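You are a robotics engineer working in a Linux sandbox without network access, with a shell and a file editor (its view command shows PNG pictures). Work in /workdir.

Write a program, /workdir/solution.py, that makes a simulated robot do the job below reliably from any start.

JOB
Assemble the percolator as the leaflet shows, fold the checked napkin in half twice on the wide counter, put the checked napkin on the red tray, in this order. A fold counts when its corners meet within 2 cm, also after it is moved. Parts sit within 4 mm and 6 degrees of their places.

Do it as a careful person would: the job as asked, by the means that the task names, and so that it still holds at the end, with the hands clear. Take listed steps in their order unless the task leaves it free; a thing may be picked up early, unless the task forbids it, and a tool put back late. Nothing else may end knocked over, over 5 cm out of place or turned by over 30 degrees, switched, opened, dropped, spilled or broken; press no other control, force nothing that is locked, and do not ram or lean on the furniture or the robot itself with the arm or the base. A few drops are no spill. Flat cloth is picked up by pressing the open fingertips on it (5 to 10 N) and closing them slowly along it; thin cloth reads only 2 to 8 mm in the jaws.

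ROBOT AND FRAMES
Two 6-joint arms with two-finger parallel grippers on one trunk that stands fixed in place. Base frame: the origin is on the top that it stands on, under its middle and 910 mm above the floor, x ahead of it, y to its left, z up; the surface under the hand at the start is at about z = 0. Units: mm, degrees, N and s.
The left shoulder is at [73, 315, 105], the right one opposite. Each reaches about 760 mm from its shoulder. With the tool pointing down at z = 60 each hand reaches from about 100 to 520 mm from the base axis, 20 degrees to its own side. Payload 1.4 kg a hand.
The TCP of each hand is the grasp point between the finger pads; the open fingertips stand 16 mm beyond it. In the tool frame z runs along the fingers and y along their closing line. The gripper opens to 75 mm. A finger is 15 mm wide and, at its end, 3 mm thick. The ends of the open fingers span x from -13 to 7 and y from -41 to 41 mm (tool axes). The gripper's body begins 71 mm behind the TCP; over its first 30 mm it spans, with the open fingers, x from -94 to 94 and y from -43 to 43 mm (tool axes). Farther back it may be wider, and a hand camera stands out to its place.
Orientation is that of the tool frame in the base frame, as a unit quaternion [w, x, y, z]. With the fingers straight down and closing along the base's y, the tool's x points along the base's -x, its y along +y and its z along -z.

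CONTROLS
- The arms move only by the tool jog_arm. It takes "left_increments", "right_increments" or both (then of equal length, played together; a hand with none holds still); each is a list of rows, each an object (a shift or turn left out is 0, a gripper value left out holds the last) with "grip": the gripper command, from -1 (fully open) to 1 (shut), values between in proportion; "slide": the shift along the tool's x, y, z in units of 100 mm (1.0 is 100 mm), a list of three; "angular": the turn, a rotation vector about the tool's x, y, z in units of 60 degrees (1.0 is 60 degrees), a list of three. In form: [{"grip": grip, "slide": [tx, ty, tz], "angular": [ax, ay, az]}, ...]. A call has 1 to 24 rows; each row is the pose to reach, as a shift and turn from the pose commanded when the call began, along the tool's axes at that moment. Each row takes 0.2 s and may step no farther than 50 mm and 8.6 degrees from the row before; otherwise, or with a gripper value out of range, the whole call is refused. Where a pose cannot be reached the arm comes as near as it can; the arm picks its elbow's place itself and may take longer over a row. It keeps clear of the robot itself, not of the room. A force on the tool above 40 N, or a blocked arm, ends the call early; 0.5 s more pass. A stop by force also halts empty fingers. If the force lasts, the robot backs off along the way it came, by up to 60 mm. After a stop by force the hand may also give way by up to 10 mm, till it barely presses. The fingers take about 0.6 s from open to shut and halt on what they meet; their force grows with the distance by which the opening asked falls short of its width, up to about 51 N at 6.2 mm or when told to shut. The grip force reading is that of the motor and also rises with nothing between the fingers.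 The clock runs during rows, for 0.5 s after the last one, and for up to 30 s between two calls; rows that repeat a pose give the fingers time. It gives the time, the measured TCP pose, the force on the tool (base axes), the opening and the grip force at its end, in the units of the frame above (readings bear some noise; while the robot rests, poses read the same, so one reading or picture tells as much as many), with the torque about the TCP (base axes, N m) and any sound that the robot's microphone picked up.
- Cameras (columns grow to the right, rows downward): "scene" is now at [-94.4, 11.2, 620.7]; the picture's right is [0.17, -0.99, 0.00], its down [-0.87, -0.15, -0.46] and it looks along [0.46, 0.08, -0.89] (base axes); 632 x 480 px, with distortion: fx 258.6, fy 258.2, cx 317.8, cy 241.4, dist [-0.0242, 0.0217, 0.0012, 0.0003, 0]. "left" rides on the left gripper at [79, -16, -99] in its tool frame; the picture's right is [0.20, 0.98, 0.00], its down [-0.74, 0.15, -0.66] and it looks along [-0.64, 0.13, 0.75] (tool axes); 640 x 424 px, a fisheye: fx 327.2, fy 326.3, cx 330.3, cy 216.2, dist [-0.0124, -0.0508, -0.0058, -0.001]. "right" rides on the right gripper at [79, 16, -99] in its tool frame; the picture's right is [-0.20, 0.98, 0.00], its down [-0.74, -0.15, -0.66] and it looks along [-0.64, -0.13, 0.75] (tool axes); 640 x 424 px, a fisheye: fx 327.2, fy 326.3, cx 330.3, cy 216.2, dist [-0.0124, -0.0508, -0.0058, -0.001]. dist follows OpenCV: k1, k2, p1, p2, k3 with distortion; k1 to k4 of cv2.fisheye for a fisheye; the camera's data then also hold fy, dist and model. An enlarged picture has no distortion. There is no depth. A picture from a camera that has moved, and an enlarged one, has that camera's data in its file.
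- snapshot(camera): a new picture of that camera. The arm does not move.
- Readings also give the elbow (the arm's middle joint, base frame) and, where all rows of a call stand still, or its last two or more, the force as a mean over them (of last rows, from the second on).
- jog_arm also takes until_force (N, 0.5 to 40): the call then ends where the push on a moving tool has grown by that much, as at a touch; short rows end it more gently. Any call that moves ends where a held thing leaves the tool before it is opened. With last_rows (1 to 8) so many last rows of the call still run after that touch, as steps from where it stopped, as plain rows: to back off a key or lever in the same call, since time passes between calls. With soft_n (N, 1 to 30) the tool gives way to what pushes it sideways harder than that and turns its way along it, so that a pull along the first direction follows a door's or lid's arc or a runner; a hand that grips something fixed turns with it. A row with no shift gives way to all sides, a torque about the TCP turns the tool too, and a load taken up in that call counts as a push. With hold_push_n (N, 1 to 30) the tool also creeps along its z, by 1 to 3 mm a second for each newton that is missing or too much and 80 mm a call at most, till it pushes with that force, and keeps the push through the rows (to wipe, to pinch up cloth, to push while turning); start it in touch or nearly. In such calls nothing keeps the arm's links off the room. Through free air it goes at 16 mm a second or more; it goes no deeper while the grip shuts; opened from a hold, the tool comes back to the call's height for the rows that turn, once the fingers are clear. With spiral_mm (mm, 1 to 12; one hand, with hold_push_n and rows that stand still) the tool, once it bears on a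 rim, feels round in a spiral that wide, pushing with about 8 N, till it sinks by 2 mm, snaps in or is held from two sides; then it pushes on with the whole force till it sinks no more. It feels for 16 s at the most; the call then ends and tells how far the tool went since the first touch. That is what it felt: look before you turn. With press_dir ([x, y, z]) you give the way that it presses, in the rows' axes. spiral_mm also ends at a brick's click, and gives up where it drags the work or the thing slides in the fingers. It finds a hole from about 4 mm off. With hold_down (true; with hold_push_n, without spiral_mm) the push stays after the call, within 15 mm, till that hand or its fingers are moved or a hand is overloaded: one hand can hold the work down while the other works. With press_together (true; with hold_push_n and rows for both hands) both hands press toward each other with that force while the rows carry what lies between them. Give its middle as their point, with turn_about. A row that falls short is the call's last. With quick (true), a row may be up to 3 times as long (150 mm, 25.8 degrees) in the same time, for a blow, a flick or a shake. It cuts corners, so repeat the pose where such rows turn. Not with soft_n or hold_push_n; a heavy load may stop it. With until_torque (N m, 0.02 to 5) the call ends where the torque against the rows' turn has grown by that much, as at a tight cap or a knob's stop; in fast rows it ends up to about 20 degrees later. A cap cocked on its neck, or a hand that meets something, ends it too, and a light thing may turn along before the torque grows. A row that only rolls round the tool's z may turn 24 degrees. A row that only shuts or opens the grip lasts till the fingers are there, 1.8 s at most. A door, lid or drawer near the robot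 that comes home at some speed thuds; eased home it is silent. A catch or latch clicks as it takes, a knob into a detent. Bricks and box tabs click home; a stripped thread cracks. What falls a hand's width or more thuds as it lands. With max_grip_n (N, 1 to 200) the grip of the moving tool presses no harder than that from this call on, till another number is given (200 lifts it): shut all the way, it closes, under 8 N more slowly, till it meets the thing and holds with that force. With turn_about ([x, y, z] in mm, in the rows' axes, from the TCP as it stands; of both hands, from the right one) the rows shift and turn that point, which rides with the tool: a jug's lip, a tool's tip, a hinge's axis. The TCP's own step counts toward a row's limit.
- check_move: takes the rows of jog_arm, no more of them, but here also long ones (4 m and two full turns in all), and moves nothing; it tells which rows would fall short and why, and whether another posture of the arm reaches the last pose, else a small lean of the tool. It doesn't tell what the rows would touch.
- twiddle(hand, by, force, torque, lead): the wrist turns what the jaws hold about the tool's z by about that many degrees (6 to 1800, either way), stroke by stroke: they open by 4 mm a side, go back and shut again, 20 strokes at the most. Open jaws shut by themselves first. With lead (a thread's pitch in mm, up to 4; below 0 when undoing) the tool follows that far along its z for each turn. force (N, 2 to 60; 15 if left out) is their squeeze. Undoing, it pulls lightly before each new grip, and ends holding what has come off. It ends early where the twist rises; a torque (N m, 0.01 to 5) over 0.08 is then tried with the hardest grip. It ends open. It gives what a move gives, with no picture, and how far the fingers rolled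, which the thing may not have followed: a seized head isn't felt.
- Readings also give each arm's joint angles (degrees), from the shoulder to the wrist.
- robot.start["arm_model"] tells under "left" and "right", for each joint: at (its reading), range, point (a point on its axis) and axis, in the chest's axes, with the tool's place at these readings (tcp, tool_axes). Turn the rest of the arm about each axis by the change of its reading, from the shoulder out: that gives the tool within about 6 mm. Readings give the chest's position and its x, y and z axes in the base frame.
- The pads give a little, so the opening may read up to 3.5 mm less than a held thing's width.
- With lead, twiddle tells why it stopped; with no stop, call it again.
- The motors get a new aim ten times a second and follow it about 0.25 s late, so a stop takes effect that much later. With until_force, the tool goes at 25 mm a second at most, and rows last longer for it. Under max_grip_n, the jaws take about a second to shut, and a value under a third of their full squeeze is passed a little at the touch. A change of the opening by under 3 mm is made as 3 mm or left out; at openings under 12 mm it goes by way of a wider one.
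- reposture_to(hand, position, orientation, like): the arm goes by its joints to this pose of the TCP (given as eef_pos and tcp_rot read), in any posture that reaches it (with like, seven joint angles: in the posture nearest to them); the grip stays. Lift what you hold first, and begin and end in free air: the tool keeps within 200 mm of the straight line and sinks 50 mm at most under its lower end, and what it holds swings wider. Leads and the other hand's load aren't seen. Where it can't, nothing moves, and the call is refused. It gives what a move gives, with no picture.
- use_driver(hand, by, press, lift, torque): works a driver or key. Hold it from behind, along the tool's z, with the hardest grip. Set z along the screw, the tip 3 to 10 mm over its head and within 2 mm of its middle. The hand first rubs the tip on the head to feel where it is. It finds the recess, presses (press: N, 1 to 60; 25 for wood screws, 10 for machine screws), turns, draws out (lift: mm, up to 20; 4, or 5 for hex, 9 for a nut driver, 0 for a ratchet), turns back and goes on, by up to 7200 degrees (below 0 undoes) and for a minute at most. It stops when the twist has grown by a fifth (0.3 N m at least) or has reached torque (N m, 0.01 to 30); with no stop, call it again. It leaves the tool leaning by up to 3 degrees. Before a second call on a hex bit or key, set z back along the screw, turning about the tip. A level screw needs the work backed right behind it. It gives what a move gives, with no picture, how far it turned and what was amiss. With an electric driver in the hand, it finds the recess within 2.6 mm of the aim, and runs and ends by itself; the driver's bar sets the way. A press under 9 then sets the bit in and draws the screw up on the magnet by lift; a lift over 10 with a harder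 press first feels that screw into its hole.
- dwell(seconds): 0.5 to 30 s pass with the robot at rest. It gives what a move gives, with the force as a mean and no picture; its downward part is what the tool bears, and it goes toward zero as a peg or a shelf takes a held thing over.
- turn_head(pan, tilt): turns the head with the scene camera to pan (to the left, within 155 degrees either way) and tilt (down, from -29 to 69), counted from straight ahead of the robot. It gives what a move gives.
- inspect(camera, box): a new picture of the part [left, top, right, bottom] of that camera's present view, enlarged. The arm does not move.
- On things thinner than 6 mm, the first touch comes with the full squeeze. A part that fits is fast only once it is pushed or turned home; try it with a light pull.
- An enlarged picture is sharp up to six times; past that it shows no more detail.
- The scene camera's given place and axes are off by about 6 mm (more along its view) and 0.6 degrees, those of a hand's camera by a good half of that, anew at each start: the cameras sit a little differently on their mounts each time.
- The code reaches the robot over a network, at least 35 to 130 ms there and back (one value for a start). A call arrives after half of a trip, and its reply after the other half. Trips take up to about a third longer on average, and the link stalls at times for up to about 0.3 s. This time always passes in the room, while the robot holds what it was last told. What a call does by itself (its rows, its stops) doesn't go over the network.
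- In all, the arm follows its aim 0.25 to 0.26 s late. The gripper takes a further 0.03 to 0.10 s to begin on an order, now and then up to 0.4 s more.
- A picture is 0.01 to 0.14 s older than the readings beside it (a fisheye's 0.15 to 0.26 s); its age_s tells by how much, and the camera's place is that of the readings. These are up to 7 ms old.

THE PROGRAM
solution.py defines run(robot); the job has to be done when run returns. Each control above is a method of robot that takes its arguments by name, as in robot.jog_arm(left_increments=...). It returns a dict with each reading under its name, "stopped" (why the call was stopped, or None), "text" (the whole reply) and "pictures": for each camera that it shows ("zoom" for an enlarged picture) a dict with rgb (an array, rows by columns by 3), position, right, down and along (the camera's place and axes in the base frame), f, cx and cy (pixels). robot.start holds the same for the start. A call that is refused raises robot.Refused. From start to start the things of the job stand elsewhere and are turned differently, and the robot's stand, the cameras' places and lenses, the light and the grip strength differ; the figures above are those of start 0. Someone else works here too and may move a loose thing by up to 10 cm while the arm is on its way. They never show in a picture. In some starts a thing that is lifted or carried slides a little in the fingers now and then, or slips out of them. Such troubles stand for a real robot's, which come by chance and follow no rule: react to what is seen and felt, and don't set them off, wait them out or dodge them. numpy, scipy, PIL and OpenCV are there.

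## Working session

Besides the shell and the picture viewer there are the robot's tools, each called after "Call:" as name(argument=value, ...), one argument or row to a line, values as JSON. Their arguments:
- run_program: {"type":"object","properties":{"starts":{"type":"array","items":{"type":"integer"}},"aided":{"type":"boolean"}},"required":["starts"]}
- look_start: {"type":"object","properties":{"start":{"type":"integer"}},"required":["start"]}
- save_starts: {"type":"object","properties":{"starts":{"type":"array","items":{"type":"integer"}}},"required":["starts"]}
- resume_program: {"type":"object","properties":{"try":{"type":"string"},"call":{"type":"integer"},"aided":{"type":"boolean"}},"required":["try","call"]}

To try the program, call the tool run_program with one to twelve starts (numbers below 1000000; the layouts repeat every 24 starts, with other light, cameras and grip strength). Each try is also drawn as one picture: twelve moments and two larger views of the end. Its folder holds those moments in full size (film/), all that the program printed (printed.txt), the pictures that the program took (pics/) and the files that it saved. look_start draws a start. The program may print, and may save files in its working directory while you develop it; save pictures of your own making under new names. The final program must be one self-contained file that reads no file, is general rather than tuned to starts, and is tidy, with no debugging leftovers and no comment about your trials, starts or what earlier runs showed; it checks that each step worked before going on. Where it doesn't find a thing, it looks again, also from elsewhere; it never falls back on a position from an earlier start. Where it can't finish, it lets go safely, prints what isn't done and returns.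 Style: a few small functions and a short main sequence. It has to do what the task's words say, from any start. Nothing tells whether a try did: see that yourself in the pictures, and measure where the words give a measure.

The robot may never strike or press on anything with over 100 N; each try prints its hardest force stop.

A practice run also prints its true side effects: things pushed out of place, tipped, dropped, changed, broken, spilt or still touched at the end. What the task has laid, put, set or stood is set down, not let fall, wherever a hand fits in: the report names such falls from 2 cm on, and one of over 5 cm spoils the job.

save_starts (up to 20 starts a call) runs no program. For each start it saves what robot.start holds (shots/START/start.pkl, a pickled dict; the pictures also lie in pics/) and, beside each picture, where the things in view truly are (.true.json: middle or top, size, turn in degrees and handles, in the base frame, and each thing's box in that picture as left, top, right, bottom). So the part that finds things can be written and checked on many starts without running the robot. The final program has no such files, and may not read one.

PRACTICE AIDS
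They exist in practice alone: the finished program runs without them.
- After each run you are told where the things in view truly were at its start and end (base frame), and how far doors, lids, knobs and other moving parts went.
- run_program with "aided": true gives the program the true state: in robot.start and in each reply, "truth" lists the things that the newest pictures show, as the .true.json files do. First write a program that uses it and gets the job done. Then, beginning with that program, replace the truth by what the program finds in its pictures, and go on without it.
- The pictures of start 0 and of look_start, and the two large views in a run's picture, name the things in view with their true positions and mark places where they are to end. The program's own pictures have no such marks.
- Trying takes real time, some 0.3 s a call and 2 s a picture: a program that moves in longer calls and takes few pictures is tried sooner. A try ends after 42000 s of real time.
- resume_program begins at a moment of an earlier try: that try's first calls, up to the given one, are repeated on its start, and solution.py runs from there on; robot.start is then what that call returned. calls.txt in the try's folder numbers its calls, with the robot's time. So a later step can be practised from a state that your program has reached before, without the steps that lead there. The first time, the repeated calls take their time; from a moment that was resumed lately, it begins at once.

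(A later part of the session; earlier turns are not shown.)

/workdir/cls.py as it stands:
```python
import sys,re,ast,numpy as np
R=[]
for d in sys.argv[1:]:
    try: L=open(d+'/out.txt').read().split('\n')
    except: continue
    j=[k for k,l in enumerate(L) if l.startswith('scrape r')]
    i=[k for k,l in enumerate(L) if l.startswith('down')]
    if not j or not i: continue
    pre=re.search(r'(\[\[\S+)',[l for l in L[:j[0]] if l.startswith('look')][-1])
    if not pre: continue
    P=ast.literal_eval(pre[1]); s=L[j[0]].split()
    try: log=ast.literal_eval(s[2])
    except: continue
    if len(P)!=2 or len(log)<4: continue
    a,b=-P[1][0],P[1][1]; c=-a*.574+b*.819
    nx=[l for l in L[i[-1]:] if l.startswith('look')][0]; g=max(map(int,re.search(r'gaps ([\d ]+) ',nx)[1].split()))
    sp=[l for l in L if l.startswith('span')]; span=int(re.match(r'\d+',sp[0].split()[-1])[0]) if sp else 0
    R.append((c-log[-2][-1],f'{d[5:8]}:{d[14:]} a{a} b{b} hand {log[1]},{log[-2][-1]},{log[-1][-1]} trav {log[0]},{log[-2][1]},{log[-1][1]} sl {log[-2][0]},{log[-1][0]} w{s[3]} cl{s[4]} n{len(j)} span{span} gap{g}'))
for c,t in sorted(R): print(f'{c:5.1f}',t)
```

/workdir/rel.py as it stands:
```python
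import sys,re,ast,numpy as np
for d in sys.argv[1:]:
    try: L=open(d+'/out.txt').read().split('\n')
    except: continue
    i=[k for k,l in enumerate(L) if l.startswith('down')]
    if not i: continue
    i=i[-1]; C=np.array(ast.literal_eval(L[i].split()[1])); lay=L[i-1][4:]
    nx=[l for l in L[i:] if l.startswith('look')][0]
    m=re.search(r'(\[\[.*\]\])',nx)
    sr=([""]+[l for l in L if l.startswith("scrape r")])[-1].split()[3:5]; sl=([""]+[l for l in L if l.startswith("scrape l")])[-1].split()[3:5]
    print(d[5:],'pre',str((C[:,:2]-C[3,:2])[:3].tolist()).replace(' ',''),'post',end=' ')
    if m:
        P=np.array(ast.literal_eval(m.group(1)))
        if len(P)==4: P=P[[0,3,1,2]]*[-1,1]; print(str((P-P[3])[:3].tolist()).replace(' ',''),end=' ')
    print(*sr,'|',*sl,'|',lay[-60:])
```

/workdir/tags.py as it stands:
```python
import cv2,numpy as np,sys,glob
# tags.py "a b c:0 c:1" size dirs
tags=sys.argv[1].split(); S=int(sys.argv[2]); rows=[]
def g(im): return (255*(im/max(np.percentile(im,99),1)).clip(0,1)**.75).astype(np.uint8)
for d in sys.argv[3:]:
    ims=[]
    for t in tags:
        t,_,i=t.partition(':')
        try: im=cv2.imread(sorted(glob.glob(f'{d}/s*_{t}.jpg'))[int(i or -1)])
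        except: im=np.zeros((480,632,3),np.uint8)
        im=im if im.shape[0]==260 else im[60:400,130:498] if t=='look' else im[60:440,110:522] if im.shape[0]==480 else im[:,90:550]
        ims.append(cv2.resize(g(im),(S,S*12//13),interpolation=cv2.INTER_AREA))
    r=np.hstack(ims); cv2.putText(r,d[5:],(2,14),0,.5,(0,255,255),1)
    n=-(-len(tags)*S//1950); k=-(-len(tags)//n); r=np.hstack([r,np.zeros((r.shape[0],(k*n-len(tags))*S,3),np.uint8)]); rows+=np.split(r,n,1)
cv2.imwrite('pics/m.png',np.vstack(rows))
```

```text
truly, at the start (base frame, mm): percolator middle [431.0, 58.0, 58.0], turned 157.0 degrees; pump stem middle [255.0, 235.0, 56.0], turned 179.0 degrees; coil spring middle [320.0, 289.0, 12.0], turned 179.0 degrees; coffee strainer middle [381.0, 226.0, 22.0], turned 179.0 degrees; spreader disc middle [383.0, 358.0, 10.0], turned 179.0 degrees; percolator lid middle [259.0, 353.0, 24.0], turned 179.0 degrees; checked napkin middle [412.0, -269.0, 0.0], its own corners [[240.0, -87.0, 1.0], [234.0, -430.0, 1.0], [575.0, -442.0, 1.0], [582.0, -100.0, 1.0]], 100% lying open; wide counter top [400.0, 20.0, 0.0], turned -90.0 degrees; red tray top [316.0, 294.0, 4.0], turned 179.0 degrees; red tray middle [316.0, 294.0, 6.0], turned 179.0 degrees; microwave door middle [481.0, -543.0, 144.0], turned to 0.0 degrees (shut 0.0, open 100.0); microwave time dial middle [236.0, -518.0, 149.0], turned to 0.0 degrees (shut 0.0, open 330.0); microwave stop button middle [258.0, -527.0, 47.0], slid to -0.0 (shut 0.0, open 2.0); microwave start button middle [214.0, -527.0, 47.0], slid to -0.0 (shut 0.0, open 2.0); percolator leaflet middle [741.0, 104.0, 133.0], turned -89.0 degrees; splint basket middle [630.0, 630.0, 43.0], turned -180.0 degrees
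truly, at the end (base frame, mm): percolator middle [431.0, 58.0, 58.0], turned 157.0 degrees; pump stem middle [255.0, 235.0, 56.0], turned 179.0 degrees; coil spring middle [320.0, 289.0, 12.0], turned 179.0 degrees; coffee strainer middle [381.0, 226.0, 22.0], turned 179.0 degrees; spreader disc middle [383.0, 358.0, 10.0], turned 179.0 degrees; percolator lid middle [259.0, 353.0, 24.0], turned 179.0 degrees; checked napkin middle [345.0, -202.0, 5.0], its own corners [[264.0, -268.0, 10.0], [271.0, -282.0, 1.0], [265.0, -279.0, 1.0], [266.0, -273.0, 14.0]], 27% lying open; wide counter top [400.0, 20.0, 0.0], turned -90.0 degrees; red tray top [316.0, 294.0, 4.0], turned 179.0 degrees; microwave time dial middle [236.0, -518.0, 149.0], turned to 0.0 degrees (shut 0.0, open 330.0); microwave door middle [481.0, -543.0, 144.0], turned to 0.0 degrees (shut 0.0, open 100.0); red tray middle [316.0, 294.0, 6.0], turned 179.0 degrees; microwave stop button middle [258.0, -527.0, 47.0], slid to -0.0 (shut 0.0, open 2.0); microwave start button middle [214.0, -527.0, 47.0], slid to -0.0 (shut 0.0, open 2.0); glass dish middle [425.0, -728.0, 296.0], turned 180.0 degrees
truly, parts that move: microwave door turns from 0 (shut) to 100 (open) degrees: 0 at the start, 0 to 0 on the way, 0 at the end; microwave time dial turns from 0 (shut) to 330 (open) degrees: 0 at the start, 0 to 0 on the way, 0 at the end; microwave stop button slides from 0 (shut) to 2 (open) mm: -0 at the start, -0 to -0 on the way, -0 at the end; microwave start button slides from 0 (shut) to 2 (open) mm: -0 at the start, -0 to -0 on the way, -0 at the end; microwave turntable turns from 0 (shut) to 90 (open) degrees: 0 at the start, 0 to 0 on the way, 0 at the end; toaster cancel button slides from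 0 (shut) to 2 (open) mm: -0 at the start, -0 to -0 on the way, -0 at the end; toaster browning dial turns from 0 (shut) to 250 (open) degrees: 100 at the start, 100 to 100 on the way, 100 at the end

start 246: the program ran to its end; ended at 317 s after 252 calls; force stops 0; side effects: none; picture: runs/173_start246/film.png
truly, at the start (base frame, mm): percolator middle [397.0, 113.0, 58.0], turned 34.0 degrees; pump stem middle [277.0, 458.0, 56.0], turned 101.0 degrees; coil spring middle [344.0, 405.0, 12.0], turned 101.0 degrees; coffee strainer middle [295.0, 333.0, 22.0], turned 101.0 degrees; spreader disc middle [425.0, 357.0, 10.0], turned 101.0 degrees; percolator lid middle [393.0, 478.0, 24.0], turned 101.0 degrees; checked napkin middle [400.0, -146.0, 0.0], its own corners [[220.0, 28.0, 1.0], [229.0, -316.0, 1.0], [571.0, -312.0, 1.0], [562.0, 31.0, 1.0]], 100% lying open; wide counter top [400.0, 70.0, 0.0], turned -90.0 degrees; red tray top [347.0, 410.0, 4.0], turned 101.0 degrees; red tray middle [347.0, 410.0, 6.0], turned 101.0 degrees; microwave door middle [481.0, -493.0, 144.0], turned to 0.0 degrees (shut 0.0, open 100.0); microwave time dial middle [236.0, -468.0, 149.0], turned to 0.0 degrees (shut 0.0, open 330.0); microwave stop button middle [258.0, -477.0, 47.0], slid to -0.0 (shut 0.0, open 2.0); microwave start button middle [214.0, -477.0, 47.0], slid to -0.0 (shut 0.0, open 2.0); orange t-shirt middle [195.0, 794.0, 2.0], its own corners (two of the hem, then the upper outer ends) [[362.0, 1025.0, 2.0], [29.0, 1025.0, 2.0], [-57.0, 679.0, 3.0], [447.0, 679.0, 3.0]], the middle of its top edge [195.0, 591.0, 2.0], 100% lying open; microwave turntable middle [472.0, -663.0, 49.0], turned to 0.0 degrees (shut 0.0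, open 90.0)
truly, at the end (base frame, mm): percolator middle [397.0, 113.0, 58.0], turned 34.0 degrees; pump stem middle [277.0, 458.0, 56.0], turned 101.0 degrees; coil spring middle [344.0, 405.0, 12.0], turned 101.0 degrees; coffee strainer middle [295.0, 333.0, 22.0], turned 101.0 degrees; spreader disc middle [425.0, 357.0, 10.0], turned 101.0 degrees; percolator lid middle [393.0, 478.0, 24.0], turned 101.0 degrees; checked napkin middle [327.0, -172.0, 5.0], its own corners [[252.0, -238.0, 8.0], [257.0, -264.0, 1.0], [251.0, -259.0, 1.0], [251.0, -239.0, 11.0]], 27% lying open; wide counter top [400.0, 70.0, 0.0], turned -90.0 degrees; red tray top [347.0, 410.0, 4.0], turned 101.0 degrees; microwave time dial middle [236.0, -468.0, 149.0], turned to 0.0 degrees (shut 0.0, open 330.0); microwave door middle [481.0, -493.0, 144.0], turned to 0.0 degrees (shut 0.0, open 100.0); microwave stop button middle [258.0, -477.0, 47.0], slid to -0.0 (shut 0.0, open 2.0); microwave start button middle [214.0, -477.0, 47.0], slid to -0.0 (shut 0.0, open 2.0); red tray middle [347.0, 410.0, 6.0], turned 101.0 degrees; glass dish middle [425.0, -678.0, 296.0], turned 180.0 degrees; percolator leaflet middle [627.0, 272.0, 133.0], turned -90.0 degrees
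truly, parts that move: microwave door turns from 0 (shut) to 100 (open) degrees: 0 at the start, 0 to 0 on the way, 0 at the end; microwave time dial turns from 0 (shut) to 330 (open) degrees: 0 at the start, 0 to 0 on the way, 0 at the end; microwave stop button slides from 0 (shut) to 2 (open) mm: -0 at the start, -0 to -0 on the way, -0 at the end; microwave start button slides from 0 (shut) to 2 (open) mm: -0 at the start, -0 to -0 on the way, -0 at the end; microwave turntable turns from 0 (shut) to 90 (open) degrees: 0 at the start, 0 to 0 on the way, 0 at the end; toaster cancel button slides from 0 (shut) to 2 (open) mm: -0 at the start, -0 to -0 on the way, -0 at the end; toaster browning dial turns from 0 (shut) to 250 (open) degrees: 100 at the start, 100 to 100 on the way, 100 at the end

start 244: the program ran to its end; ended at 353 s after 282 calls; force stops 0; side effects: none; picture: runs/173_start244/film.png
truly, at the start (base frame, mm): percolator middle [410.0, 139.0, 58.0], turned -155.0 degrees; pump stem middle [406.0, 322.0, 56.0], turned -88.0 degrees; coil spring middle [348.0, 385.0, 12.0], turned -88.0 degrees; coffee strainer middle [408.0, 449.0, 22.0], turned -88.0 degrees; spreader disc middle [276.0, 445.0, 10.0], turned -88.0 degrees; percolator lid middle [288.0, 321.0, 24.0], turned -88.0 degrees; checked napkin middle [375.0, -202.0, 0.0], its own corners [[186.0, -38.0, 1.0], [214.0, -380.0, 1.0], [555.0, -359.0, 1.0], [527.0, -17.0, 1.0]], 100% lying open; wide counter top [400.0, 20.0, 0.0], turned -90.0 degrees; red tray top [344.0, 381.0, 4.0], turned -88.0 degrees; red tray middle [344.0, 381.0, 6.0], turned -88.0 degrees; microwave door middle [481.0, -543.0, 144.0], turned to 0.0 degrees (shut 0.0, open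 100.0); orange t-shirt middle [195.0, 744.0, 2.0], its own corners (two of the hem, then the upper outer ends) [[362.0, 975.0, 2.0], [29.0, 975.0, 2.0], [-57.0, 629.0, 3.0], [447.0, 629.0, 3.0]], the middle of its top edge [195.0, 541.0, 2.0], 100% lying open; microwave time dial middle [236.0, -518.0, 149.0], turned to 0.0 degrees (shut 0.0, open 330.0); microwave stop button middle [258.0, -527.0, 47.0], slid to -0.0 (shut 0.0, open 2.0); microwave start button middle [214.0, -527.0, 47.0], slid to -0.0 (shut 0.0, open 2.0); microwave turntable middle [472.0, -713.0, 49.0], turned to 0.0 degrees (shut 0.0, open 90.0)
truly, at the end (base frame, mm): percolator middle [410.0, 139.0, 58.0], turned -155.0 degrees; pump stem middle [406.0, 322.0, 56.0], turned -88.0 degrees; coil spring middle [348.0, 385.0, 12.0], turned -88.0 degrees; coffee strainer middle [408.0, 449.0, 22.0], turned -88.0 degrees; spreader disc middle [276.0, 445.0, 10.0], turned -88.0 degrees; percolator lid middle [288.0, 321.0, 24.0], turned -88.0 degrees; checked napkin middle [327.0, -235.0, 6.0], its own corners [[230.0, -299.0, 1.0], [244.0, -286.0, 1.0], [238.0, -289.0, 1.0], [256.0, -284.0, 4.0]], 28% lying open; wide counter top [400.0, 20.0, 0.0], turned -90.0 degrees; red tray top [344.0, 381.0, 4.0], turned -88.0 degrees; microwave time dial middle [236.0, -518.0, 149.0], turned to 0.0 degrees (shut 0.0, open 330.0); microwave door middle [481.0, -543.0, 144.0], turned to 0.0 degrees (shut 0.0, open 100.0); red tray middle [344.0, 381.0, 6.0], turned -88.0 degrees; microwave stop button middle [258.0, -527.0, 47.0], slid to -0.0 (shut 0.0, open 2.0); microwave start button middle [214.0, -527.0, 47.0], slid to -0.0 (shut 0.0, open 2.0); percolator leaflet middle [671.0, 206.0, 133.0],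 turned -95.0 degrees
truly, parts that move: microwave door turns from 0 (shut) to 100 (open) degrees: 0 at the start, 0 to 0 on the way, 0 at the end; microwave time dial turns from 0 (shut) to 330 (open) degrees: 0 at the start, 0 to 0 on the way, 0 at the end; microwave stop button slides from 0 (shut) to 2 (open) mm: -0 at the start, -0 to -0 on the way, -0 at the end; microwave start button slides from 0 (shut) to 2 (open) mm: -0 at the start, -0 to -0 on the way, -0 at the end; microwave turntable turns from 0 (shut) to 90 (open) degrees: 0 at the start, 0 to 0 on the way, 0 at the end; toaster cancel button slides from 0 (shut) to 2 (open) mm: -0 at the start, -0 to -0 on the way, -0 at the end; toaster browning dial turns from 0 (shut) to 250 (open) degrees: 100 at the start, 100 to 100 on the way, 100 at the end; back bar stool seat turns from -90 (shut) to 90 (open) degrees: 0 at the start, 0 to 0 on the way, 0 at the end

start 222: the program ran to its end; ended at 309 s after 254 calls; force stops 0; side effects: none; picture: runs/173_start222/film.png
truly, at the start (base frame, mm): percolator middle [397.0, 113.0, 58.0], turned 34.0 degrees; pump stem middle [277.0, 458.0, 56.0], turned 101.0 degrees; coil spring middle [344.0, 405.0, 12.0], turned 101.0 degrees; coffee strainer middle [295.0, 333.0, 22.0], turned 101.0 degrees; spreader disc middle [425.0, 357.0, 10.0], turned 101.0 degrees; percolator lid middle [393.0, 478.0, 24.0], turned 101.0 degrees; checked napkin middle [400.0, -146.0, 0.0], its own corners [[220.0, 28.0, 1.0], [229.0, -316.0, 1.0], [571.0, -312.0, 1.0], [562.0, 31.0, 1.0]], 100% lying open; wide counter top [400.0, 70.0, 0.0], turned -90.0 degrees; red tray top [347.0, 410.0, 4.0], turned 101.0 degrees; red tray middle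 [347.0, 410.0, 6.0], turned 101.0 degrees; microwave door middle [481.0, -493.0, 144.0], turned to 0.0 degrees (shut 0.0, open 100.0); microwave time dial middle [236.0, -468.0, 149.0], turned to 0.0 degrees (shut 0.0, open 330.0); microwave stop button middle [258.0, -477.0, 47.0], slid to -0.0 (shut 0.0, open 2.0); microwave start button middle [214.0, -477.0, 47.0], slid to -0.0 (shut 0.0, open 2.0); orange t-shirt middle [195.0, 794.0, 2.0], its own corners (two of the hem, then the upper outer ends) [[362.0, 1025.0, 2.0], [29.0, 1025.0, 2.0], [-57.0, 679.0, 3.0], [447.0, 679.0, 3.0]], the middle of its top edge [195.0, 591.0, 2.0], 100% lying open; microwave turntable middle [472.0, -663.0, 49.0], turned to 0.0 degrees (shut 0.0, open 90.0)
truly, at the end (base frame, mm): percolator middle [397.0, 113.0, 58.0], turned 34.0 degrees; pump stem middle [277.0, 458.0, 56.0], turned 101.0 degrees; coil spring middle [344.0, 405.0, 12.0], turned 101.0 degrees; coffee strainer middle [295.0, 333.0, 22.0], turned 101.0 degrees; spreader disc middle [425.0, 357.0, 10.0], turned 101.0 degrees; percolator lid middle [393.0, 478.0, 24.0], turned 101.0 degrees; checked napkin middle [347.0, -181.0, 4.0], its own corners [[259.0, -237.0, 4.0], [258.0, -248.0, 1.0], [252.0, -242.0, 1.0], [248.0, -243.0, 2.0]], 27% lying open; wide counter top [400.0, 70.0, 0.0], turned -90.0 degrees; red tray top [347.0, 410.0, 4.0], turned 101.0 degrees; microwave time dial middle [236.0, -468.0, 149.0], turned to 0.0 degrees (shut 0.0, open 330.0); microwave door middle [481.0, -493.0, 144.0], turned to 0.0 degrees (shut 0.0, open 100.0); microwave stop button middle [258.0, -477.0, 47.0], slid to -0.0 (shut 0.0, open 2.0); microwave start button middle [214.0, -477.0, 47.0], slid to -0.0 (shut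 0.0, open 2.0); glass dish middle [425.0, -678.0, 296.0], turned 180.0 degrees; red tray middle [347.0, 410.0, 6.0], turned 101.0 degrees; percolator leaflet middle [627.0, 272.0, 133.0], turned -90.0 degrees
truly, parts that move: microwave door turns from 0 (shut) to 100 (open) degrees: 0 at the start, 0 to 0 on the way, 0 at the end; microwave time dial turns from 0 (shut) to 330 (open) degrees: 0 at the start, 0 to 0 on the way, 0 at the end; microwave stop button slides from 0 (shut) to 2 (open) mm: -0 at the start, -0 to -0 on the way, -0 at the end; microwave start button slides from 0 (shut) to 2 (open) mm: -0 at the start, -0 to -0 on the way, -0 at the end; microwave turntable turns from 0 (shut) to 90 (open) degrees: 0 at the start, 0 to 0 on the way, 0 at the end; toaster cancel button slides from 0 (shut) to 2 (open) mm: -0 at the start, -0 to -0 on the way, -0 at the end; toaster browning dial turns from 0 (shut) to 250 (open) degrees: 100 at the start, 100 to 100 on the way, 100 at the end; toaster lever slides from 0 (shut) to 76 (open) mm: -0 at the start, -0 to -0 on the way, -0 at the end

start 241: the program ran to its end; ended at 322 s after 248 calls; force stops 0; side effects: none; picture: runs/173_start241/film.png
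truly, at the start (base frame, mm): percolator middle [271.0, 50.0, 58.0], turned -2.0 degrees; pump stem middle [380.0, 369.0, 56.0], turned 3.0 degrees; coil spring middle [319.0, 310.0, 12.0], turned 3.0 degrees; coffee strainer middle [254.0, 368.0, 22.0], turned 3.0 degrees; spreader disc middle [261.0, 237.0, 10.0], turned 3.0 degrees; percolator lid middle [385.0, 251.0, 24.0], turned 3.0 degrees; checked napkin middle [390.0, -229.0, 0.0], its own corners [[187.0, -82.0, 1.0], [245.0, -421.0, 1.0], [583.0, -370.0, 1.0], [525.0, -31.0, 1.0]], 100% lying open; wide counter top [400.0, 20.0, 0.0], turned -90.0 degrees; red tray top [324.0, 306.0, 4.0], turned 3.0 degrees; red tray middle [324.0, 306.0, 6.0], turned 3.0 degrees; microwave door middle [481.0, -543.0, 144.0], turned to 0.0 degrees (shut 0.0, open 100.0); microwave time dial middle [236.0, -518.0, 149.0], turned to 0.0 degrees (shut 0.0, open 330.0); microwave stop button middle [258.0, -527.0, 47.0], slid to -0.0 (shut 0.0, open 2.0); microwave start button middle [214.0, -527.0, 47.0], slid to -0.0 (shut 0.0, open 2.0); percolator leaflet middle [699.0, 154.0, 133.0], turned -96.0 degrees; splint basket middle [630.0, 630.0, 43.0], turned -180.0 degrees
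truly, at the end (base frame, mm): percolator middle [271.0, 50.0, 58.0], turned -2.0 degrees; pump stem middle [380.0, 369.0, 56.0], turned 3.0 degrees; coil spring middle [319.0, 310.0, 12.0], turned 3.0 degrees; coffee strainer middle [254.0, 368.0, 22.0], turned 3.0 degrees; spreader disc middle [261.0, 237.0, 10.0], turned 3.0 degrees; percolator lid middle [385.0, 251.0, 24.0], turned 3.0 degrees; checked napkin middle [346.0, -194.0, 7.0], its own corners [[296.0, -271.0, 30.0], [293.0, -289.0, 1.0], [290.0, -292.0, 2.0], [284.0, -270.0, 23.0]], 25% lying open; wide counter top [400.0, 20.0, 0.0], turned -90.0 degrees; red tray top [324.0, 306.0, 4.0], turned 3.0 degrees; microwave time dial middle [236.0, -518.0, 149.0], turned to 0.0 degrees (shut 0.0, open 330.0); microwave door middle [481.0, -543.0, 144.0], turned to 0.0 degrees (shut 0.0, open 100.0); red tray middle [324.0, 306.0, 6.0], turned 3.0 degrees; microwave stop button middle [258.0, -527.0, 47.0], slid to -0.0 (shut 0.0, open 2.0); microwave start button middle [214.0, -527.0, 47.0], slid to -0.0 (shut 0.0, open 2.0); glass dish middle [425.0, -728.0, 296.0], turned 180.0 degrees
truly, parts that move: microwave door turns from 0 (shut) to 100 (open) degrees: 0 at the start, 0 to 0 on the way, 0 at the end; microwave time dial turns from 0 (shut) to 330 (open) degrees: 0 at the start, 0 to 0 on the way, 0 at the end; microwave stop button slides from 0 (shut) to 2 (open) mm: -0 at the start, -0 to -0 on the way, -0 at the end; microwave start button slides from 0 (shut) to 2 (open) mm: -0 at the start, -0 to -0 on the way, -0 at the end; microwave turntable turns from 0 (shut) to 90 (open) degrees: 0 at the start, 0 to 0 on the way, 0 at the end; toaster cancel button slides from 0 (shut) to 2 (open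) mm: -0 at the start, -0 to -0 on the way, -0 at the end; toaster browning dial turns from 0 (shut) to 250 (open) degrees: 100 at the start, 100 to 100 on the way, 100 at the end

start 223: the program ran to its end; ended at 321 s after 238 calls; force stops 0; side effects: none; picture: runs/173_start223/film.png
truly, at the start (base frame, mm): percolator middle [326.0, 106.0, 58.0], turned -173.0 degrees; pump stem middle [414.0, 278.0, 56.0], turned -81.0 degrees; coil spring middle [348.0, 333.0, 12.0], turned -81.0 degrees; coffee strainer middle [400.0, 404.0, 22.0], turned -81.0 degrees; spreader disc middle [270.0, 384.0, 10.0], turned -81.0 degrees; percolator lid middle [297.0, 262.0, 24.0], turned -81.0 degrees; checked napkin middle [375.0, -177.0, 0.0], its own corners [[173.0, -30.0, 1.0], [229.0, -368.0, 1.0], [568.0, -318.0, 1.0], [511.0, 20.0, 1.0]], 100% lying open; wide counter top [400.0, 70.0, 0.0], turned -90.0 degrees; red tray top [345.0, 328.0, 4.0], turned -81.0 degrees; red tray middle [345.0, 328.0, 6.0], turned -81.0 degrees; microwave door middle [481.0, -493.0, 144.0], turned to 0.0 degrees (shut 0.0, open 100.0); microwave time dial middle [236.0, -468.0, 149.0], turned to 0.0 degrees (shut 0.0, open 330.0); microwave stop button middle [258.0, -477.0, 47.0], slid to -0.0 (shut 0.0, open 2.0); percolator leaflet middle [659.0, 262.0, 133.0], turned -88.0 degrees; microwave start button middle [214.0, -477.0, 47.0], slid to -0.0 (shut 0.0, open 2.0); microwave turntable middle [472.0, -663.0, 49.0], turned to 0.0 degrees (shut 0.0, open 90.0)
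truly, at the end (base frame, mm): percolator middle [326.0, 106.0, 58.0], turned -173.0 degrees; pump stem middle [414.0, 278.0, 56.0], turned -81.0 degrees; coil spring middle [348.0, 333.0, 12.0], turned -81.0 degrees; coffee strainer middle [400.0, 404.0, 22.0], turned -81.0 degrees; spreader disc middle [270.0, 384.0, 10.0], turned -81.0 degrees; percolator lid middle [297.0, 262.0, 24.0], turned -81.0 degrees; checked napkin middle [317.0, -133.0, 6.0], its own corners [[268.0, -196.0, 4.0], [269.0, -235.0, 1.0], [259.0, -231.0, 2.0], [249.0, -208.0, 10.0]], 26% lying open; wide counter top [400.0, 70.0, 0.0], turned -90.0 degrees; red tray top [345.0, 328.0, 4.0], turned -81.0 degrees; microwave time dial middle [236.0, -468.0, 149.0], turned to 0.0 degrees (shut 0.0, open 330.0); microwave door middle [481.0, -493.0, 144.0], turned to 0.0 degrees (shut 0.0, open 100.0); red tray middle [345.0, 328.0, 6.0], turned -81.0 degrees; microwave stop button middle [258.0, -477.0, 47.0], slid to -0.0 (shut 0.0, open 2.0); microwave start button middle [214.0, -477.0, 47.0], slid to -0.0 (shut 0.0, open 2.0); glass dish middle [425.0, -678.0, 296.0], turned 180.0 degrees; percolator leaflet middle [659.0, 262.0, 133.0], turned -88.0 degrees
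truly, parts that move: microwave door turns from 0 (shut) to 100 (open) degrees: 0 at the start, 0 to 0 on the way, 0 at the end; microwave time dial turns from 0 (shut) to 330 (open) degrees: 0 at the start, 0 to 0 on the way, 0 at the end; microwave stop button slides from 0 (shut) to 2 (open) mm: -0 at the start, -0 to -0 on the way, -0 at the end; microwave start button slides from 0 (shut) to 2 (open) mm: -0 at the start, -0 to -0 on the way, -0 at the end; microwave turntable turns from 0 (shut) to 90 (open) degrees: 0 at the start, 0 to 0 on the way, 0 at the end; toaster cancel button slides from 0 (shut) to 2 (open) mm: -0 at the start, -0 to -0 on the way, -0 at the end; toaster browning dial turns from 0 (shut) to 250 (open) degrees: 100 at the start, 100 to 100 on the way, 100 at the end; toaster lever slides from 0 (shut) to 76 (open) mm: -0 at the start, -0 to -0 on the way, -0 at the end

start 229: the program ran to its end; ended at 281 s after 210 calls; force stops 0; side effects: none; picture: runs/173_start229/film.png
truly, at the start (base frame, mm): percolator middle [338.0, 90.0, 58.0], turned 171.0 degrees; pump stem middle [395.0, 305.0, 56.0], turned -78.0 degrees; coil spring middle [327.0, 356.0, 12.0], turned -78.0 degrees; coffee strainer middle [375.0, 429.0, 22.0], turned -78.0 degrees; spreader disc middle [245.0, 402.0, 10.0], turned -78.0 degrees; percolator lid middle [279.0, 283.0, 24.0], turned -78.0 degrees; checked napkin middle [426.0, -171.0, 0.0], its own corners [[266.0, 22.0, 1.0], [237.0, -320.0, 1.0], [577.0, -355.0, 1.0], [606.0, -14.0, 1.0]], 100% lying open; wide counter top [400.0, 70.0, 0.0], turned -90.0 degrees; red tray top [324.0, 351.0, 4.0], turned -78.0 degrees; microwave door middle [481.0, -493.0, 144.0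], turned to 0.0 degrees (shut 0.0, open 100.0); red tray middle [324.0, 351.0, 6.0], turned -78.0 degrees; microwave time dial middle [236.0, -468.0, 149.0], turned to 0.0 degrees (shut 0.0, open 330.0); microwave stop button middle [258.0, -477.0, 47.0], slid to -0.0 (shut 0.0, open 2.0); microwave start button middle [214.0, -477.0, 47.0], slid to -0.0 (shut 0.0, open 2.0); orange t-shirt middle [195.0, 794.0, 2.0], its own corners (two of the hem, then the upper outer ends) [[362.0, 1025.0, 2.0], [29.0, 1025.0, 2.0], [-57.0, 679.0, 3.0], [447.0, 679.0, 3.0]], the middle of its top edge [195.0, 591.0, 2.0], 100% lying open; microwave turntable middle [472.0, -663.0, 49.0], turned to 0.0 degrees (shut 0.0, open 90.0)
truly, at the end (base frame, mm): percolator middle [338.0, 90.0, 58.0], turned 171.0 degrees; pump stem middle [395.0, 305.0, 56.0], turned -78.0 degrees; coil spring middle [327.0, 356.0, 12.0], turned -78.0 degrees; coffee strainer middle [375.0, 429.0, 22.0], turned -78.0 degrees; spreader disc middle [245.0, 402.0, 10.0], turned -78.0 degrees; percolator lid middle [279.0, 283.0, 24.0], turned -78.0 degrees; checked napkin middle [325.0, -165.0, 4.0], its own corners [[262.0, -249.0, 4.0], [269.0, -259.0, 1.0], [259.0, -255.0, 2.0], [266.0, -254.0, 14.0]], 27% lying open; red tray top [324.0, 351.0, 4.0], turned -78.0 degrees; microwave time dial middle [236.0, -468.0, 149.0], turned to 0.0 degrees (shut 0.0, open 330.0); microwave door middle [481.0, -493.0, 144.0], turned to 0.0 degrees (shut 0.0, open 100.0); microwave stop button middle [258.0, -477.0, 47.0], slid to -0.0 (shut 0.0, open 2.0); red tray middle [324.0, 351.0, 6.0], turned -78.0 degrees; microwave start button middle [214.0, -477.0, 47.0], slid to -0.0 (shut 0.0, open 2.0); glass dish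 middle [425.0, -678.0, 296.0], turned 180.0 degrees; percolator leaflet middle [655.0, 279.0, 133.0], turned -92.0 degrees
truly, parts that move: microwave door turns from 0 (shut) to 100 (open) degrees: 0 at the start, 0 to 0 on the way, 0 at the end; microwave time dial turns from 0 (shut) to 330 (open) degrees: 0 at the start, 0 to 0 on the way, 0 at the end; microwave stop button slides from 0 (shut) to 2 (open) mm: -0 at the start, -0 to -0 on the way, -0 at the end; microwave start button slides from 0 (shut) to 2 (open) mm: -0 at the start, -0 to -0 on the way, -0 at the end; microwave turntable turns from 0 (shut) to 90 (open) degrees: 0 at the start, 0 to 0 on the way, 0 at the end; toaster cancel button slides from 0 (shut) to 2 (open) mm: -0 at the start, -0 to -0 on the way, -0 at the end; toaster browning dial turns from 0 (shut) to 250 (open) degrees: 100 at the start, 100 to 100 on the way, 100 at the end; toaster lever slides from 0 (shut) to 76 (open) mm: -0 at the start, -0 to -0 on the way, -0 at the end

start 237: the program ran to its end; ended at 320 s after 246 calls; force stops 0; side effects: none; picture: runs/173_start237/film.png
truly, at the start (base frame, mm): percolator middle [325.0, 61.0, 58.0], turned -16.0 degrees; pump stem middle [387.0, 220.0, 56.0], turned -103.0 degrees; coil spring middle [347.0, 295.0, 12.0], turned -103.0 degrees; coffee strainer middle [421.0, 341.0, 22.0], turned -103.0 degrees; spreader disc middle [293.0, 371.0, 10.0], turned -103.0 degrees; percolator lid middle [273.0, 248.0, 24.0], turned -103.0 degrees; checked napkin middle [341.0, -267.0, 0.0], its own corners [[171.0, -83.0, 1.0], [161.0, -426.0, 1.0], [502.0, -443.0, 1.0], [512.0, -100.0, 1.0]], 100% lying open; wide counter top [400.0,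 -30.0, 0.0], turned -90.0 degrees; red tray top [342.0, 292.0, 4.0], turned -103.0 degrees; red tray middle [342.0, 292.0, 6.0], turned -103.0 degrees; microwave door middle [481.0, -593.0, 144.0], turned to 0.0 degrees (shut 0.0, open 100.0); microwave time dial middle [236.0, -568.0, 149.0], turned to 0.0 degrees (shut 0.0, open 330.0); microwave stop button middle [258.0, -577.0, 47.0], slid to -0.0 (shut 0.0, open 2.0); microwave start button middle [214.0, -577.0, 47.0], slid to -0.0 (shut 0.0, open 2.0); percolator leaflet middle [683.0, 84.0, 133.0], turned -89.0 degrees; splint basket middle [630.0, 580.0, 43.0], turned -180.0 degrees
truly, at the end (base frame, mm): percolator middle [325.0, 61.0, 58.0], turned -16.0 degrees; pump stem middle [387.0, 220.0, 56.0], turned -103.0 degrees; coil spring middle [347.0, 295.0, 12.0], turned -103.0 degrees; coffee strainer middle [421.0, 341.0, 22.0], turned -103.0 degrees; spreader disc middle [293.0, 371.0, 10.0], turned -103.0 degrees; percolator lid middle [273.0, 248.0, 24.0], turned -103.0 degrees; checked napkin middle [370.0, -229.0, 6.0], its own corners [[298.0, -310.0, 6.0], [313.0, -319.0, 1.0], [303.0, -318.0, 1.0], [299.0, -312.0, 13.0]], 26% lying open; wide counter top [400.0, -30.0, 0.0], turned -90.0 degrees; red tray top [342.0, 292.0, 4.0], turned -103.0 degrees; microwave time dial middle [236.0, -568.0, 149.0], turned to 0.0 degrees (shut 0.0, open 330.0); red tray middle [342.0, 292.0, 6.0], turned -103.0 degrees; microwave door middle [481.0, -593.0, 144.0], turned to 0.0 degrees (shut 0.0, open 100.0); microwave stop button middle [258.0, -577.0, 47.0], slid to -0.0 (shut 0.0, open 2.0); microwave start button middle [214.0, -577.0, 47.0], slid to -0.0 (shut 0.0, open 2.0)
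truly, parts that move: microwave door turns from 0 (shut) to 100 (open) degrees: 0 at the start, 0 to 0 on the way, 0 at the end; microwave time dial turns from 0 (shut) to 330 (open) degrees: 0 at the start, 0 to 0 on the way, 0 at the end; microwave stop button slides from 0 (shut) to 2 (open) mm: -0 at the start, -0 to -0 on the way, -0 at the end; microwave start button slides from 0 (shut) to 2 (open) mm: -0 at the start, -0 to -0 on the way, -0 at the end; toaster cancel button slides from 0 (shut) to 2 (open) mm: -0 at the start, -0 to -0 on the way, -0 at the end; toaster lever slides from 0 (shut) to 76 (open) mm: -0 at the start, -0 to -0 on the way, -0 at the end; microwave turntable turns from 0 (shut) to 90 (open) degrees: 0 at the start, 0 to 0 on the way, 0 at the end; toaster browning dial turns from 0 (shut) to 250 (open) degrees: 100 at the start, 100 to 100 on the way, 100 at the end

start 221: the program ran to its end; ended at 283 s after 224 calls; force stops 0; side effects: none; picture: runs/173_start221/film.png
truly, at the start (base frame, mm): percolator middle [386.0, 98.0, 58.0], turned -168.0 degrees; pump stem middle [278.0, 461.0, 56.0], turned 86.0 degrees; coil spring middle [329.0, 393.0, 12.0], turned 86.0 degrees; coffee strainer middle [263.0, 336.0, 22.0], turned 86.0 degrees; spreader disc middle [394.0, 326.0, 10.0], turned 86.0 degrees; percolator lid middle [395.0, 450.0, 24.0], turned 86.0 degrees; checked napkin middle [353.0, -197.0, 0.0], its own corners [[136.0, -73.0, 1.0], [228.0, -403.0, 1.0], [560.0, -318.0, 1.0], [468.0, 12.0, 1.0]], 100% lying open; wide counter top [400.0, 70.0, 0.0], turned -90.0 degrees; red tray top [333.0, 397.0, 4.0], turned 86.0 degrees; red tray middle [333.0, 397.0, 6.0], turned 86.0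 degrees; microwave door middle [481.0, -493.0, 144.0], turned to 0.0 degrees (shut 0.0, open 100.0); microwave time dial middle [236.0, -468.0, 149.0], turned to 0.0 degrees (shut 0.0, open 330.0); microwave stop button middle [258.0, -477.0, 47.0], slid to -0.0 (shut 0.0, open 2.0); orange t-shirt middle [195.0, 794.0, 2.0], its own corners (two of the hem, then the upper outer ends) [[362.0, 1025.0, 2.0], [29.0, 1025.0, 2.0], [-57.0, 679.0, 3.0], [447.0, 679.0, 3.0]], the middle of its top edge [195.0, 591.0, 2.0], 100% lying open; microwave start button middle [214.0, -477.0, 47.0], slid to -0.0 (shut 0.0, open 2.0); microwave turntable middle [472.0, -663.0, 49.0], turned to 0.0 degrees (shut 0.0, open 90.0)
truly, at the end (base frame, mm): percolator middle [386.0, 98.0, 58.0], turned -168.0 degrees; pump stem middle [278.0, 461.0, 56.0], turned 86.0 degrees; coil spring middle [329.0, 393.0, 12.0], turned 86.0 degrees; coffee strainer middle [263.0, 336.0, 22.0], turned 86.0 degrees; spreader disc middle [394.0, 326.0, 10.0], turned 86.0 degrees; percolator lid middle [395.0, 450.0, 24.0], turned 86.0 degrees; checked napkin middle [337.0, -173.0, 4.0], its own corners [[298.0, -272.0, 4.0], [312.0, -279.0, 1.0], [301.0, -278.0, 2.0], [294.0, -274.0, 12.0]], 27% lying open; wide counter top [400.0, 70.0, 0.0], turned -90.0 degrees; red tray top [333.0, 397.0, 4.0], turned 86.0 degrees; microwave time dial middle [236.0, -468.0, 149.0], turned to 0.0 degrees (shut 0.0, open 330.0); microwave door middle [481.0, -493.0, 144.0], turned to -0.0 degrees (shut 0.0, open 100.0); microwave stop button middle [258.0, -477.0, 47.0], slid to -0.0 (shut 0.0, open 2.0); red tray middle [333.0, 397.0, 6.0], turned 86.0 degrees; microwave start button middle [214.0, -477.0, 47.0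], slid to -0.0 (shut 0.0, open 2.0); glass dish middle [425.0, -678.0, 296.0], turned 180.0 degrees
truly, parts that move: microwave door turns from 0 (shut) to 100 (open) degrees: 0 at the start, 0 to 0 on the way, -0 at the end; microwave time dial turns from 0 (shut) to 330 (open) degrees: 0 at the start, 0 to 0 on the way, 0 at the end; microwave stop button slides from 0 (shut) to 2 (open) mm: -0 at the start, -0 to -0 on the way, -0 at the end; microwave start button slides from 0 (shut) to 2 (open) mm: -0 at the start, -0 to -0 on the way, -0 at the end; microwave turntable turns from 0 (shut) to 90 (open) degrees: 0 at the start, 0 to 0 on the way, 0 at the end; toaster cancel button slides from 0 (shut) to 2 (open) mm: -0 at the start, -0 to -0 on the way, -0 at the end; toaster browning dial turns from 0 (shut) to 250 (open) degrees: 100 at the start, 100 to 100 on the way, 100 at the end
```

```bash
cd /workdir; python3 cls.py runs/173_*; for d in runs/173_*; do echo ${d:14} $(grep -h "^hang" $d/out.txt); done; python3 tags.py "b c R z" 200 runs/173_*; python3 - <<'E'
import cv2,numpy as np
m=cv2.imread('/workdir/pics/m.png'); cv2.imwrite('/workdir/pics/m.png',np.hstack(np.split(m,2)))
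E
```

```text
-10.5 173:229 a12 b-2 hand -1,2,2 trav 8,12,22 sl -18,-19 w2.50 cl53 n1 span123 gap14
 -7.6 173:237 a10 b-1 hand 0,1,0 trav 8,10,19 sl -16,-16 w2.30 cl55 n1 span108 gap20
 -6.3 173:249 a11 b0 hand 0,0,0 trav 7,13,22 sl -21,-19 w2.00 cl55 n1 span136 gap19
 -5.1 173:221 a11 b-1 hand -3,-2,-2 trav 6,9,18 sl -15,-13 w2.70 cl52 n1 span144 gap22
 -2.7 173:223 a9 b3 hand -2,0,0 trav 6,12,22 sl -23,-20 w3.00 cl52 n1 span133 gap39
 -2.4 173:244 a5 b3 hand -4,2,4 trav 6,12,25 sl -20,-27 w1.90 cl23 n4 span113 gap30
 -1.8 173:222 a8 b1 hand -3,-2,-2 trav 7,11,23 sl -21,-28 w1.80 cl53 n1 span144 gap13
 -1.2 173:241 a5 b2 hand -1,0,-1 trav 7,9,19 sl -12,-11 w2.40 cl55 n1 span122 gap36
 -1.1 173:240 a10 b2 hand -4,-3,-2 trav 5,12,23 sl -23,-23 w1.80 cl56 n1 span128 gap21
  1.5 173:242 a8 b5 hand -3,-2,-2 trav 7,11,22 sl -21,-22 w1.80 cl53 n1 span122 gap18
  3.9 173:246 a7 b6 hand -4,-3,-2 trav 5,12,23 sl -23,-26 w2.40 cl54 n1 span138 gap28
 27.1 173:250 a9 b37 hand -3,-2,-2 trav 6,8,21 sl -15,-20 w1.10 cl46 n1 span142 gap131
221 hang h316:34,25,6,-1 i325:34,25,16,9 j310:40,31,6,-4 k313:38,28,6,-3
222 hang h310:29,20,-4,-13 i316:24,16,-3,-10 j308:24,16,-12,-20 k308:23,16,-13,-20
223 hang h315:27,15,-2,-12 i321:24,16,3,-6 j313:27,17,-4,-13 k313:26,17,-5,-14
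229 hang h314:26,17,-2,-8 i317:31,23,6,-3 j309:33,22,-2,-13 k311:32,21,-1,-12
237 hang h304:14,3,-25,-33 i307:17,7,-18,-29 j306:18,8,-21,-30 k304:17,7,-23,-32
240 hang h320:35,25,12,3 i325:37,27,20,10 j317:38,28,10,1 k316:37,26,9,-1
241 hang h313:14,4,-15,-20 i313:15,9,-13,-18 j313:15,11,-15,-18 k309:17,13,-18,-22
242 hang h313:19,10,-11,-17 i316:16,8,-11,-18 j311:18,9,-15,-19 k310:17,10,-16,-21
244 hang h317:30,23,5,-1 i323:34,27,15,10 j314:35,31,6,3 k315:33,29,4,1
246 hang h320:27,18,5,-4 i324:31,23,13,6 j315:32,26,4,-3 k316:31,24,3,-4
249 hang h313:27,16,-3,-14 i322:28,18,7,-3 j311:28,17,-5,-15 k312:26,15,-4,-15
250 hang h307:23,12,-14,-14 i313:23,14,-7,-5 j305:26,18,-14,-16 k307:25,17,-12,-14
```

View /workdir/pics/m.png

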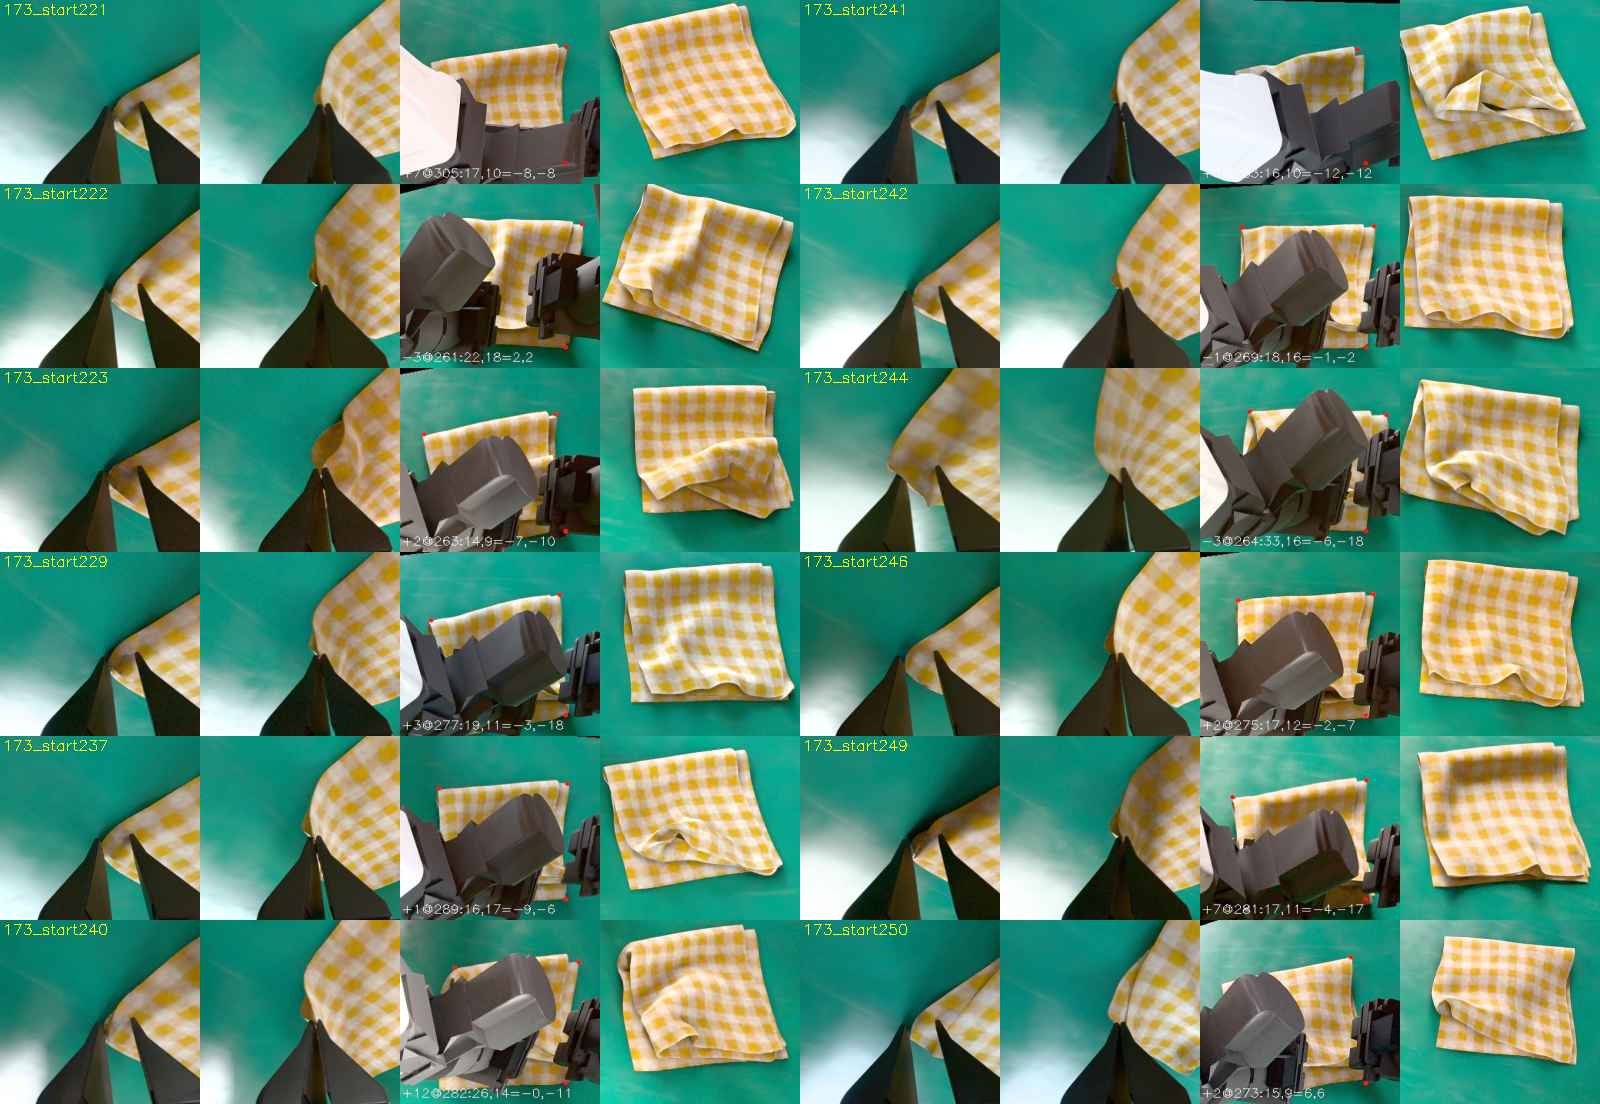

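```bash
cd /workdir && python3 tags.py "B C L:0 L:1 d:0 d:1 p:0 z" 235 runs/173_start{221,242,223,241,237,240}; python3 rel.py runs/173_* | cut -c10-200; grep -h "scrape l" runs/173_start{221,242,223,241,237,240}/out.txt | cut -c1-80
```

```text
221 pre [[-7,17],[-11,16],[-10,-3]] post [[1,7],[5,6],[-10,-5]] 2.70 52 | 1.60 47 | +5@297:226,2 +7@301:155,-6 +7@305:17,10=-8,-8
222 pre [[-19,8],[-16,4],[-6,-6]] post [[-5,6],[4,-2],[-7,-4]] 1.80 53 | 1.80 45 | -1@278:227,25 -3@275:161,21 -3@261:22,18=2,2
223 pre [[-18,37],[-4,23],[-10,-4]] post [[-16,33],[5,25],[-9,-6]] 3.00 52 | 1.80 40 | -2@258:253,3 +2@260:157,-7 +2@263:14,9=-7,-10
229 pre [[-16,8],[-19,6],[-6,-6]] post [[-4,5],[-7,0],[-9,-5]] 2.50 53 | 1.80 37 | +2@278:234,12 +3@280:158,5 +3@277:19,11=-3,-18
237 pre [[-12,10],[-14,10],[-9,-1]] post [[5,8],[4,6],[-10,-2]] 2.30 55 | 2.10 38 | -1@288:227,23 +1@290:157,10 +1@289:16,17=-9,-6
240 pre [[-12,6],[-14,12],[-1,-2]] post [[-6,7],[-13,16],[-9,0]] 1.80 56 | 1.90 38 | -0@283:230,4 +1@284:158,-2 +12@282:26,14=-0,-11
241 pre [[-13,18],[-14,18],[-3,2]] post [[-10,19],[2,23],[-4,2]] 2.40 55 | 1.70 24 | -1@278:234,14 +3@284:154,-4 +3@283:16,10=-12,-12
242 pre [[-15,11],[-17,15],[-6,-3]] post [[2,11],[0,6],[-6,-2]] 1.80 53 | 2.10 37 | -1@276:234,30 -1@276:160,18 -1@269:18,16=-1,-2
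244 pre [[-19,-1],[-27,6],[-5,3]] post [[5,-11],[-16,10],[-5,5]] 2.90 40 | 1.90 37 | -0@282:223,59 -3@277:161,48 -3@264:33,16=-6,-18
246 pre [[-13,24],[-14,23],[-7,-4]] post [[-1,21],[0,20],[-6,-5]] 2.40 54 | 1.60 46 | +2@276:234,9 +2@277:158,3 +2@275:17,12=-2,-7
249 pre [[-14,13],[-11,7],[-12,-2]] post [[-2,6],[6,3],[-12,-4]] 2.00 55 | 2.20 44 | +5@275:237,10 +7@277:157,-1 +7@281:17,11=-4,-17
250 pre [[2,14],[-90,80],[5,-6]] post [[6,3],[-107,58],[5,-5]] 1.10 46 | 1.60 36 | +2@275:235,-8 +2@275:159,-7 +2@273:15,9=6,6
scrape l [5,7,(-29,4,5),(-52,25,-5)] 1.60 47
scrape l [6,7,(-36,4,5),(-57,30,-10)] 0.00 7
scrape l [4,9,(-27,6,9),(-56,35,-15)] 2.10 37
scrape l [4,5,(-36,4,4),(-59,31,-7)] 1.80 40
scrape l [4,5,(-35,9,1),(-65,44,-12)] 1.70 24
scrape l [5,4,(-32,9,1),(-65,38,-9)] 2.10 38
scrape l [2,5,(-35,4,4),(-61,31,-5)] 1.90 38
```

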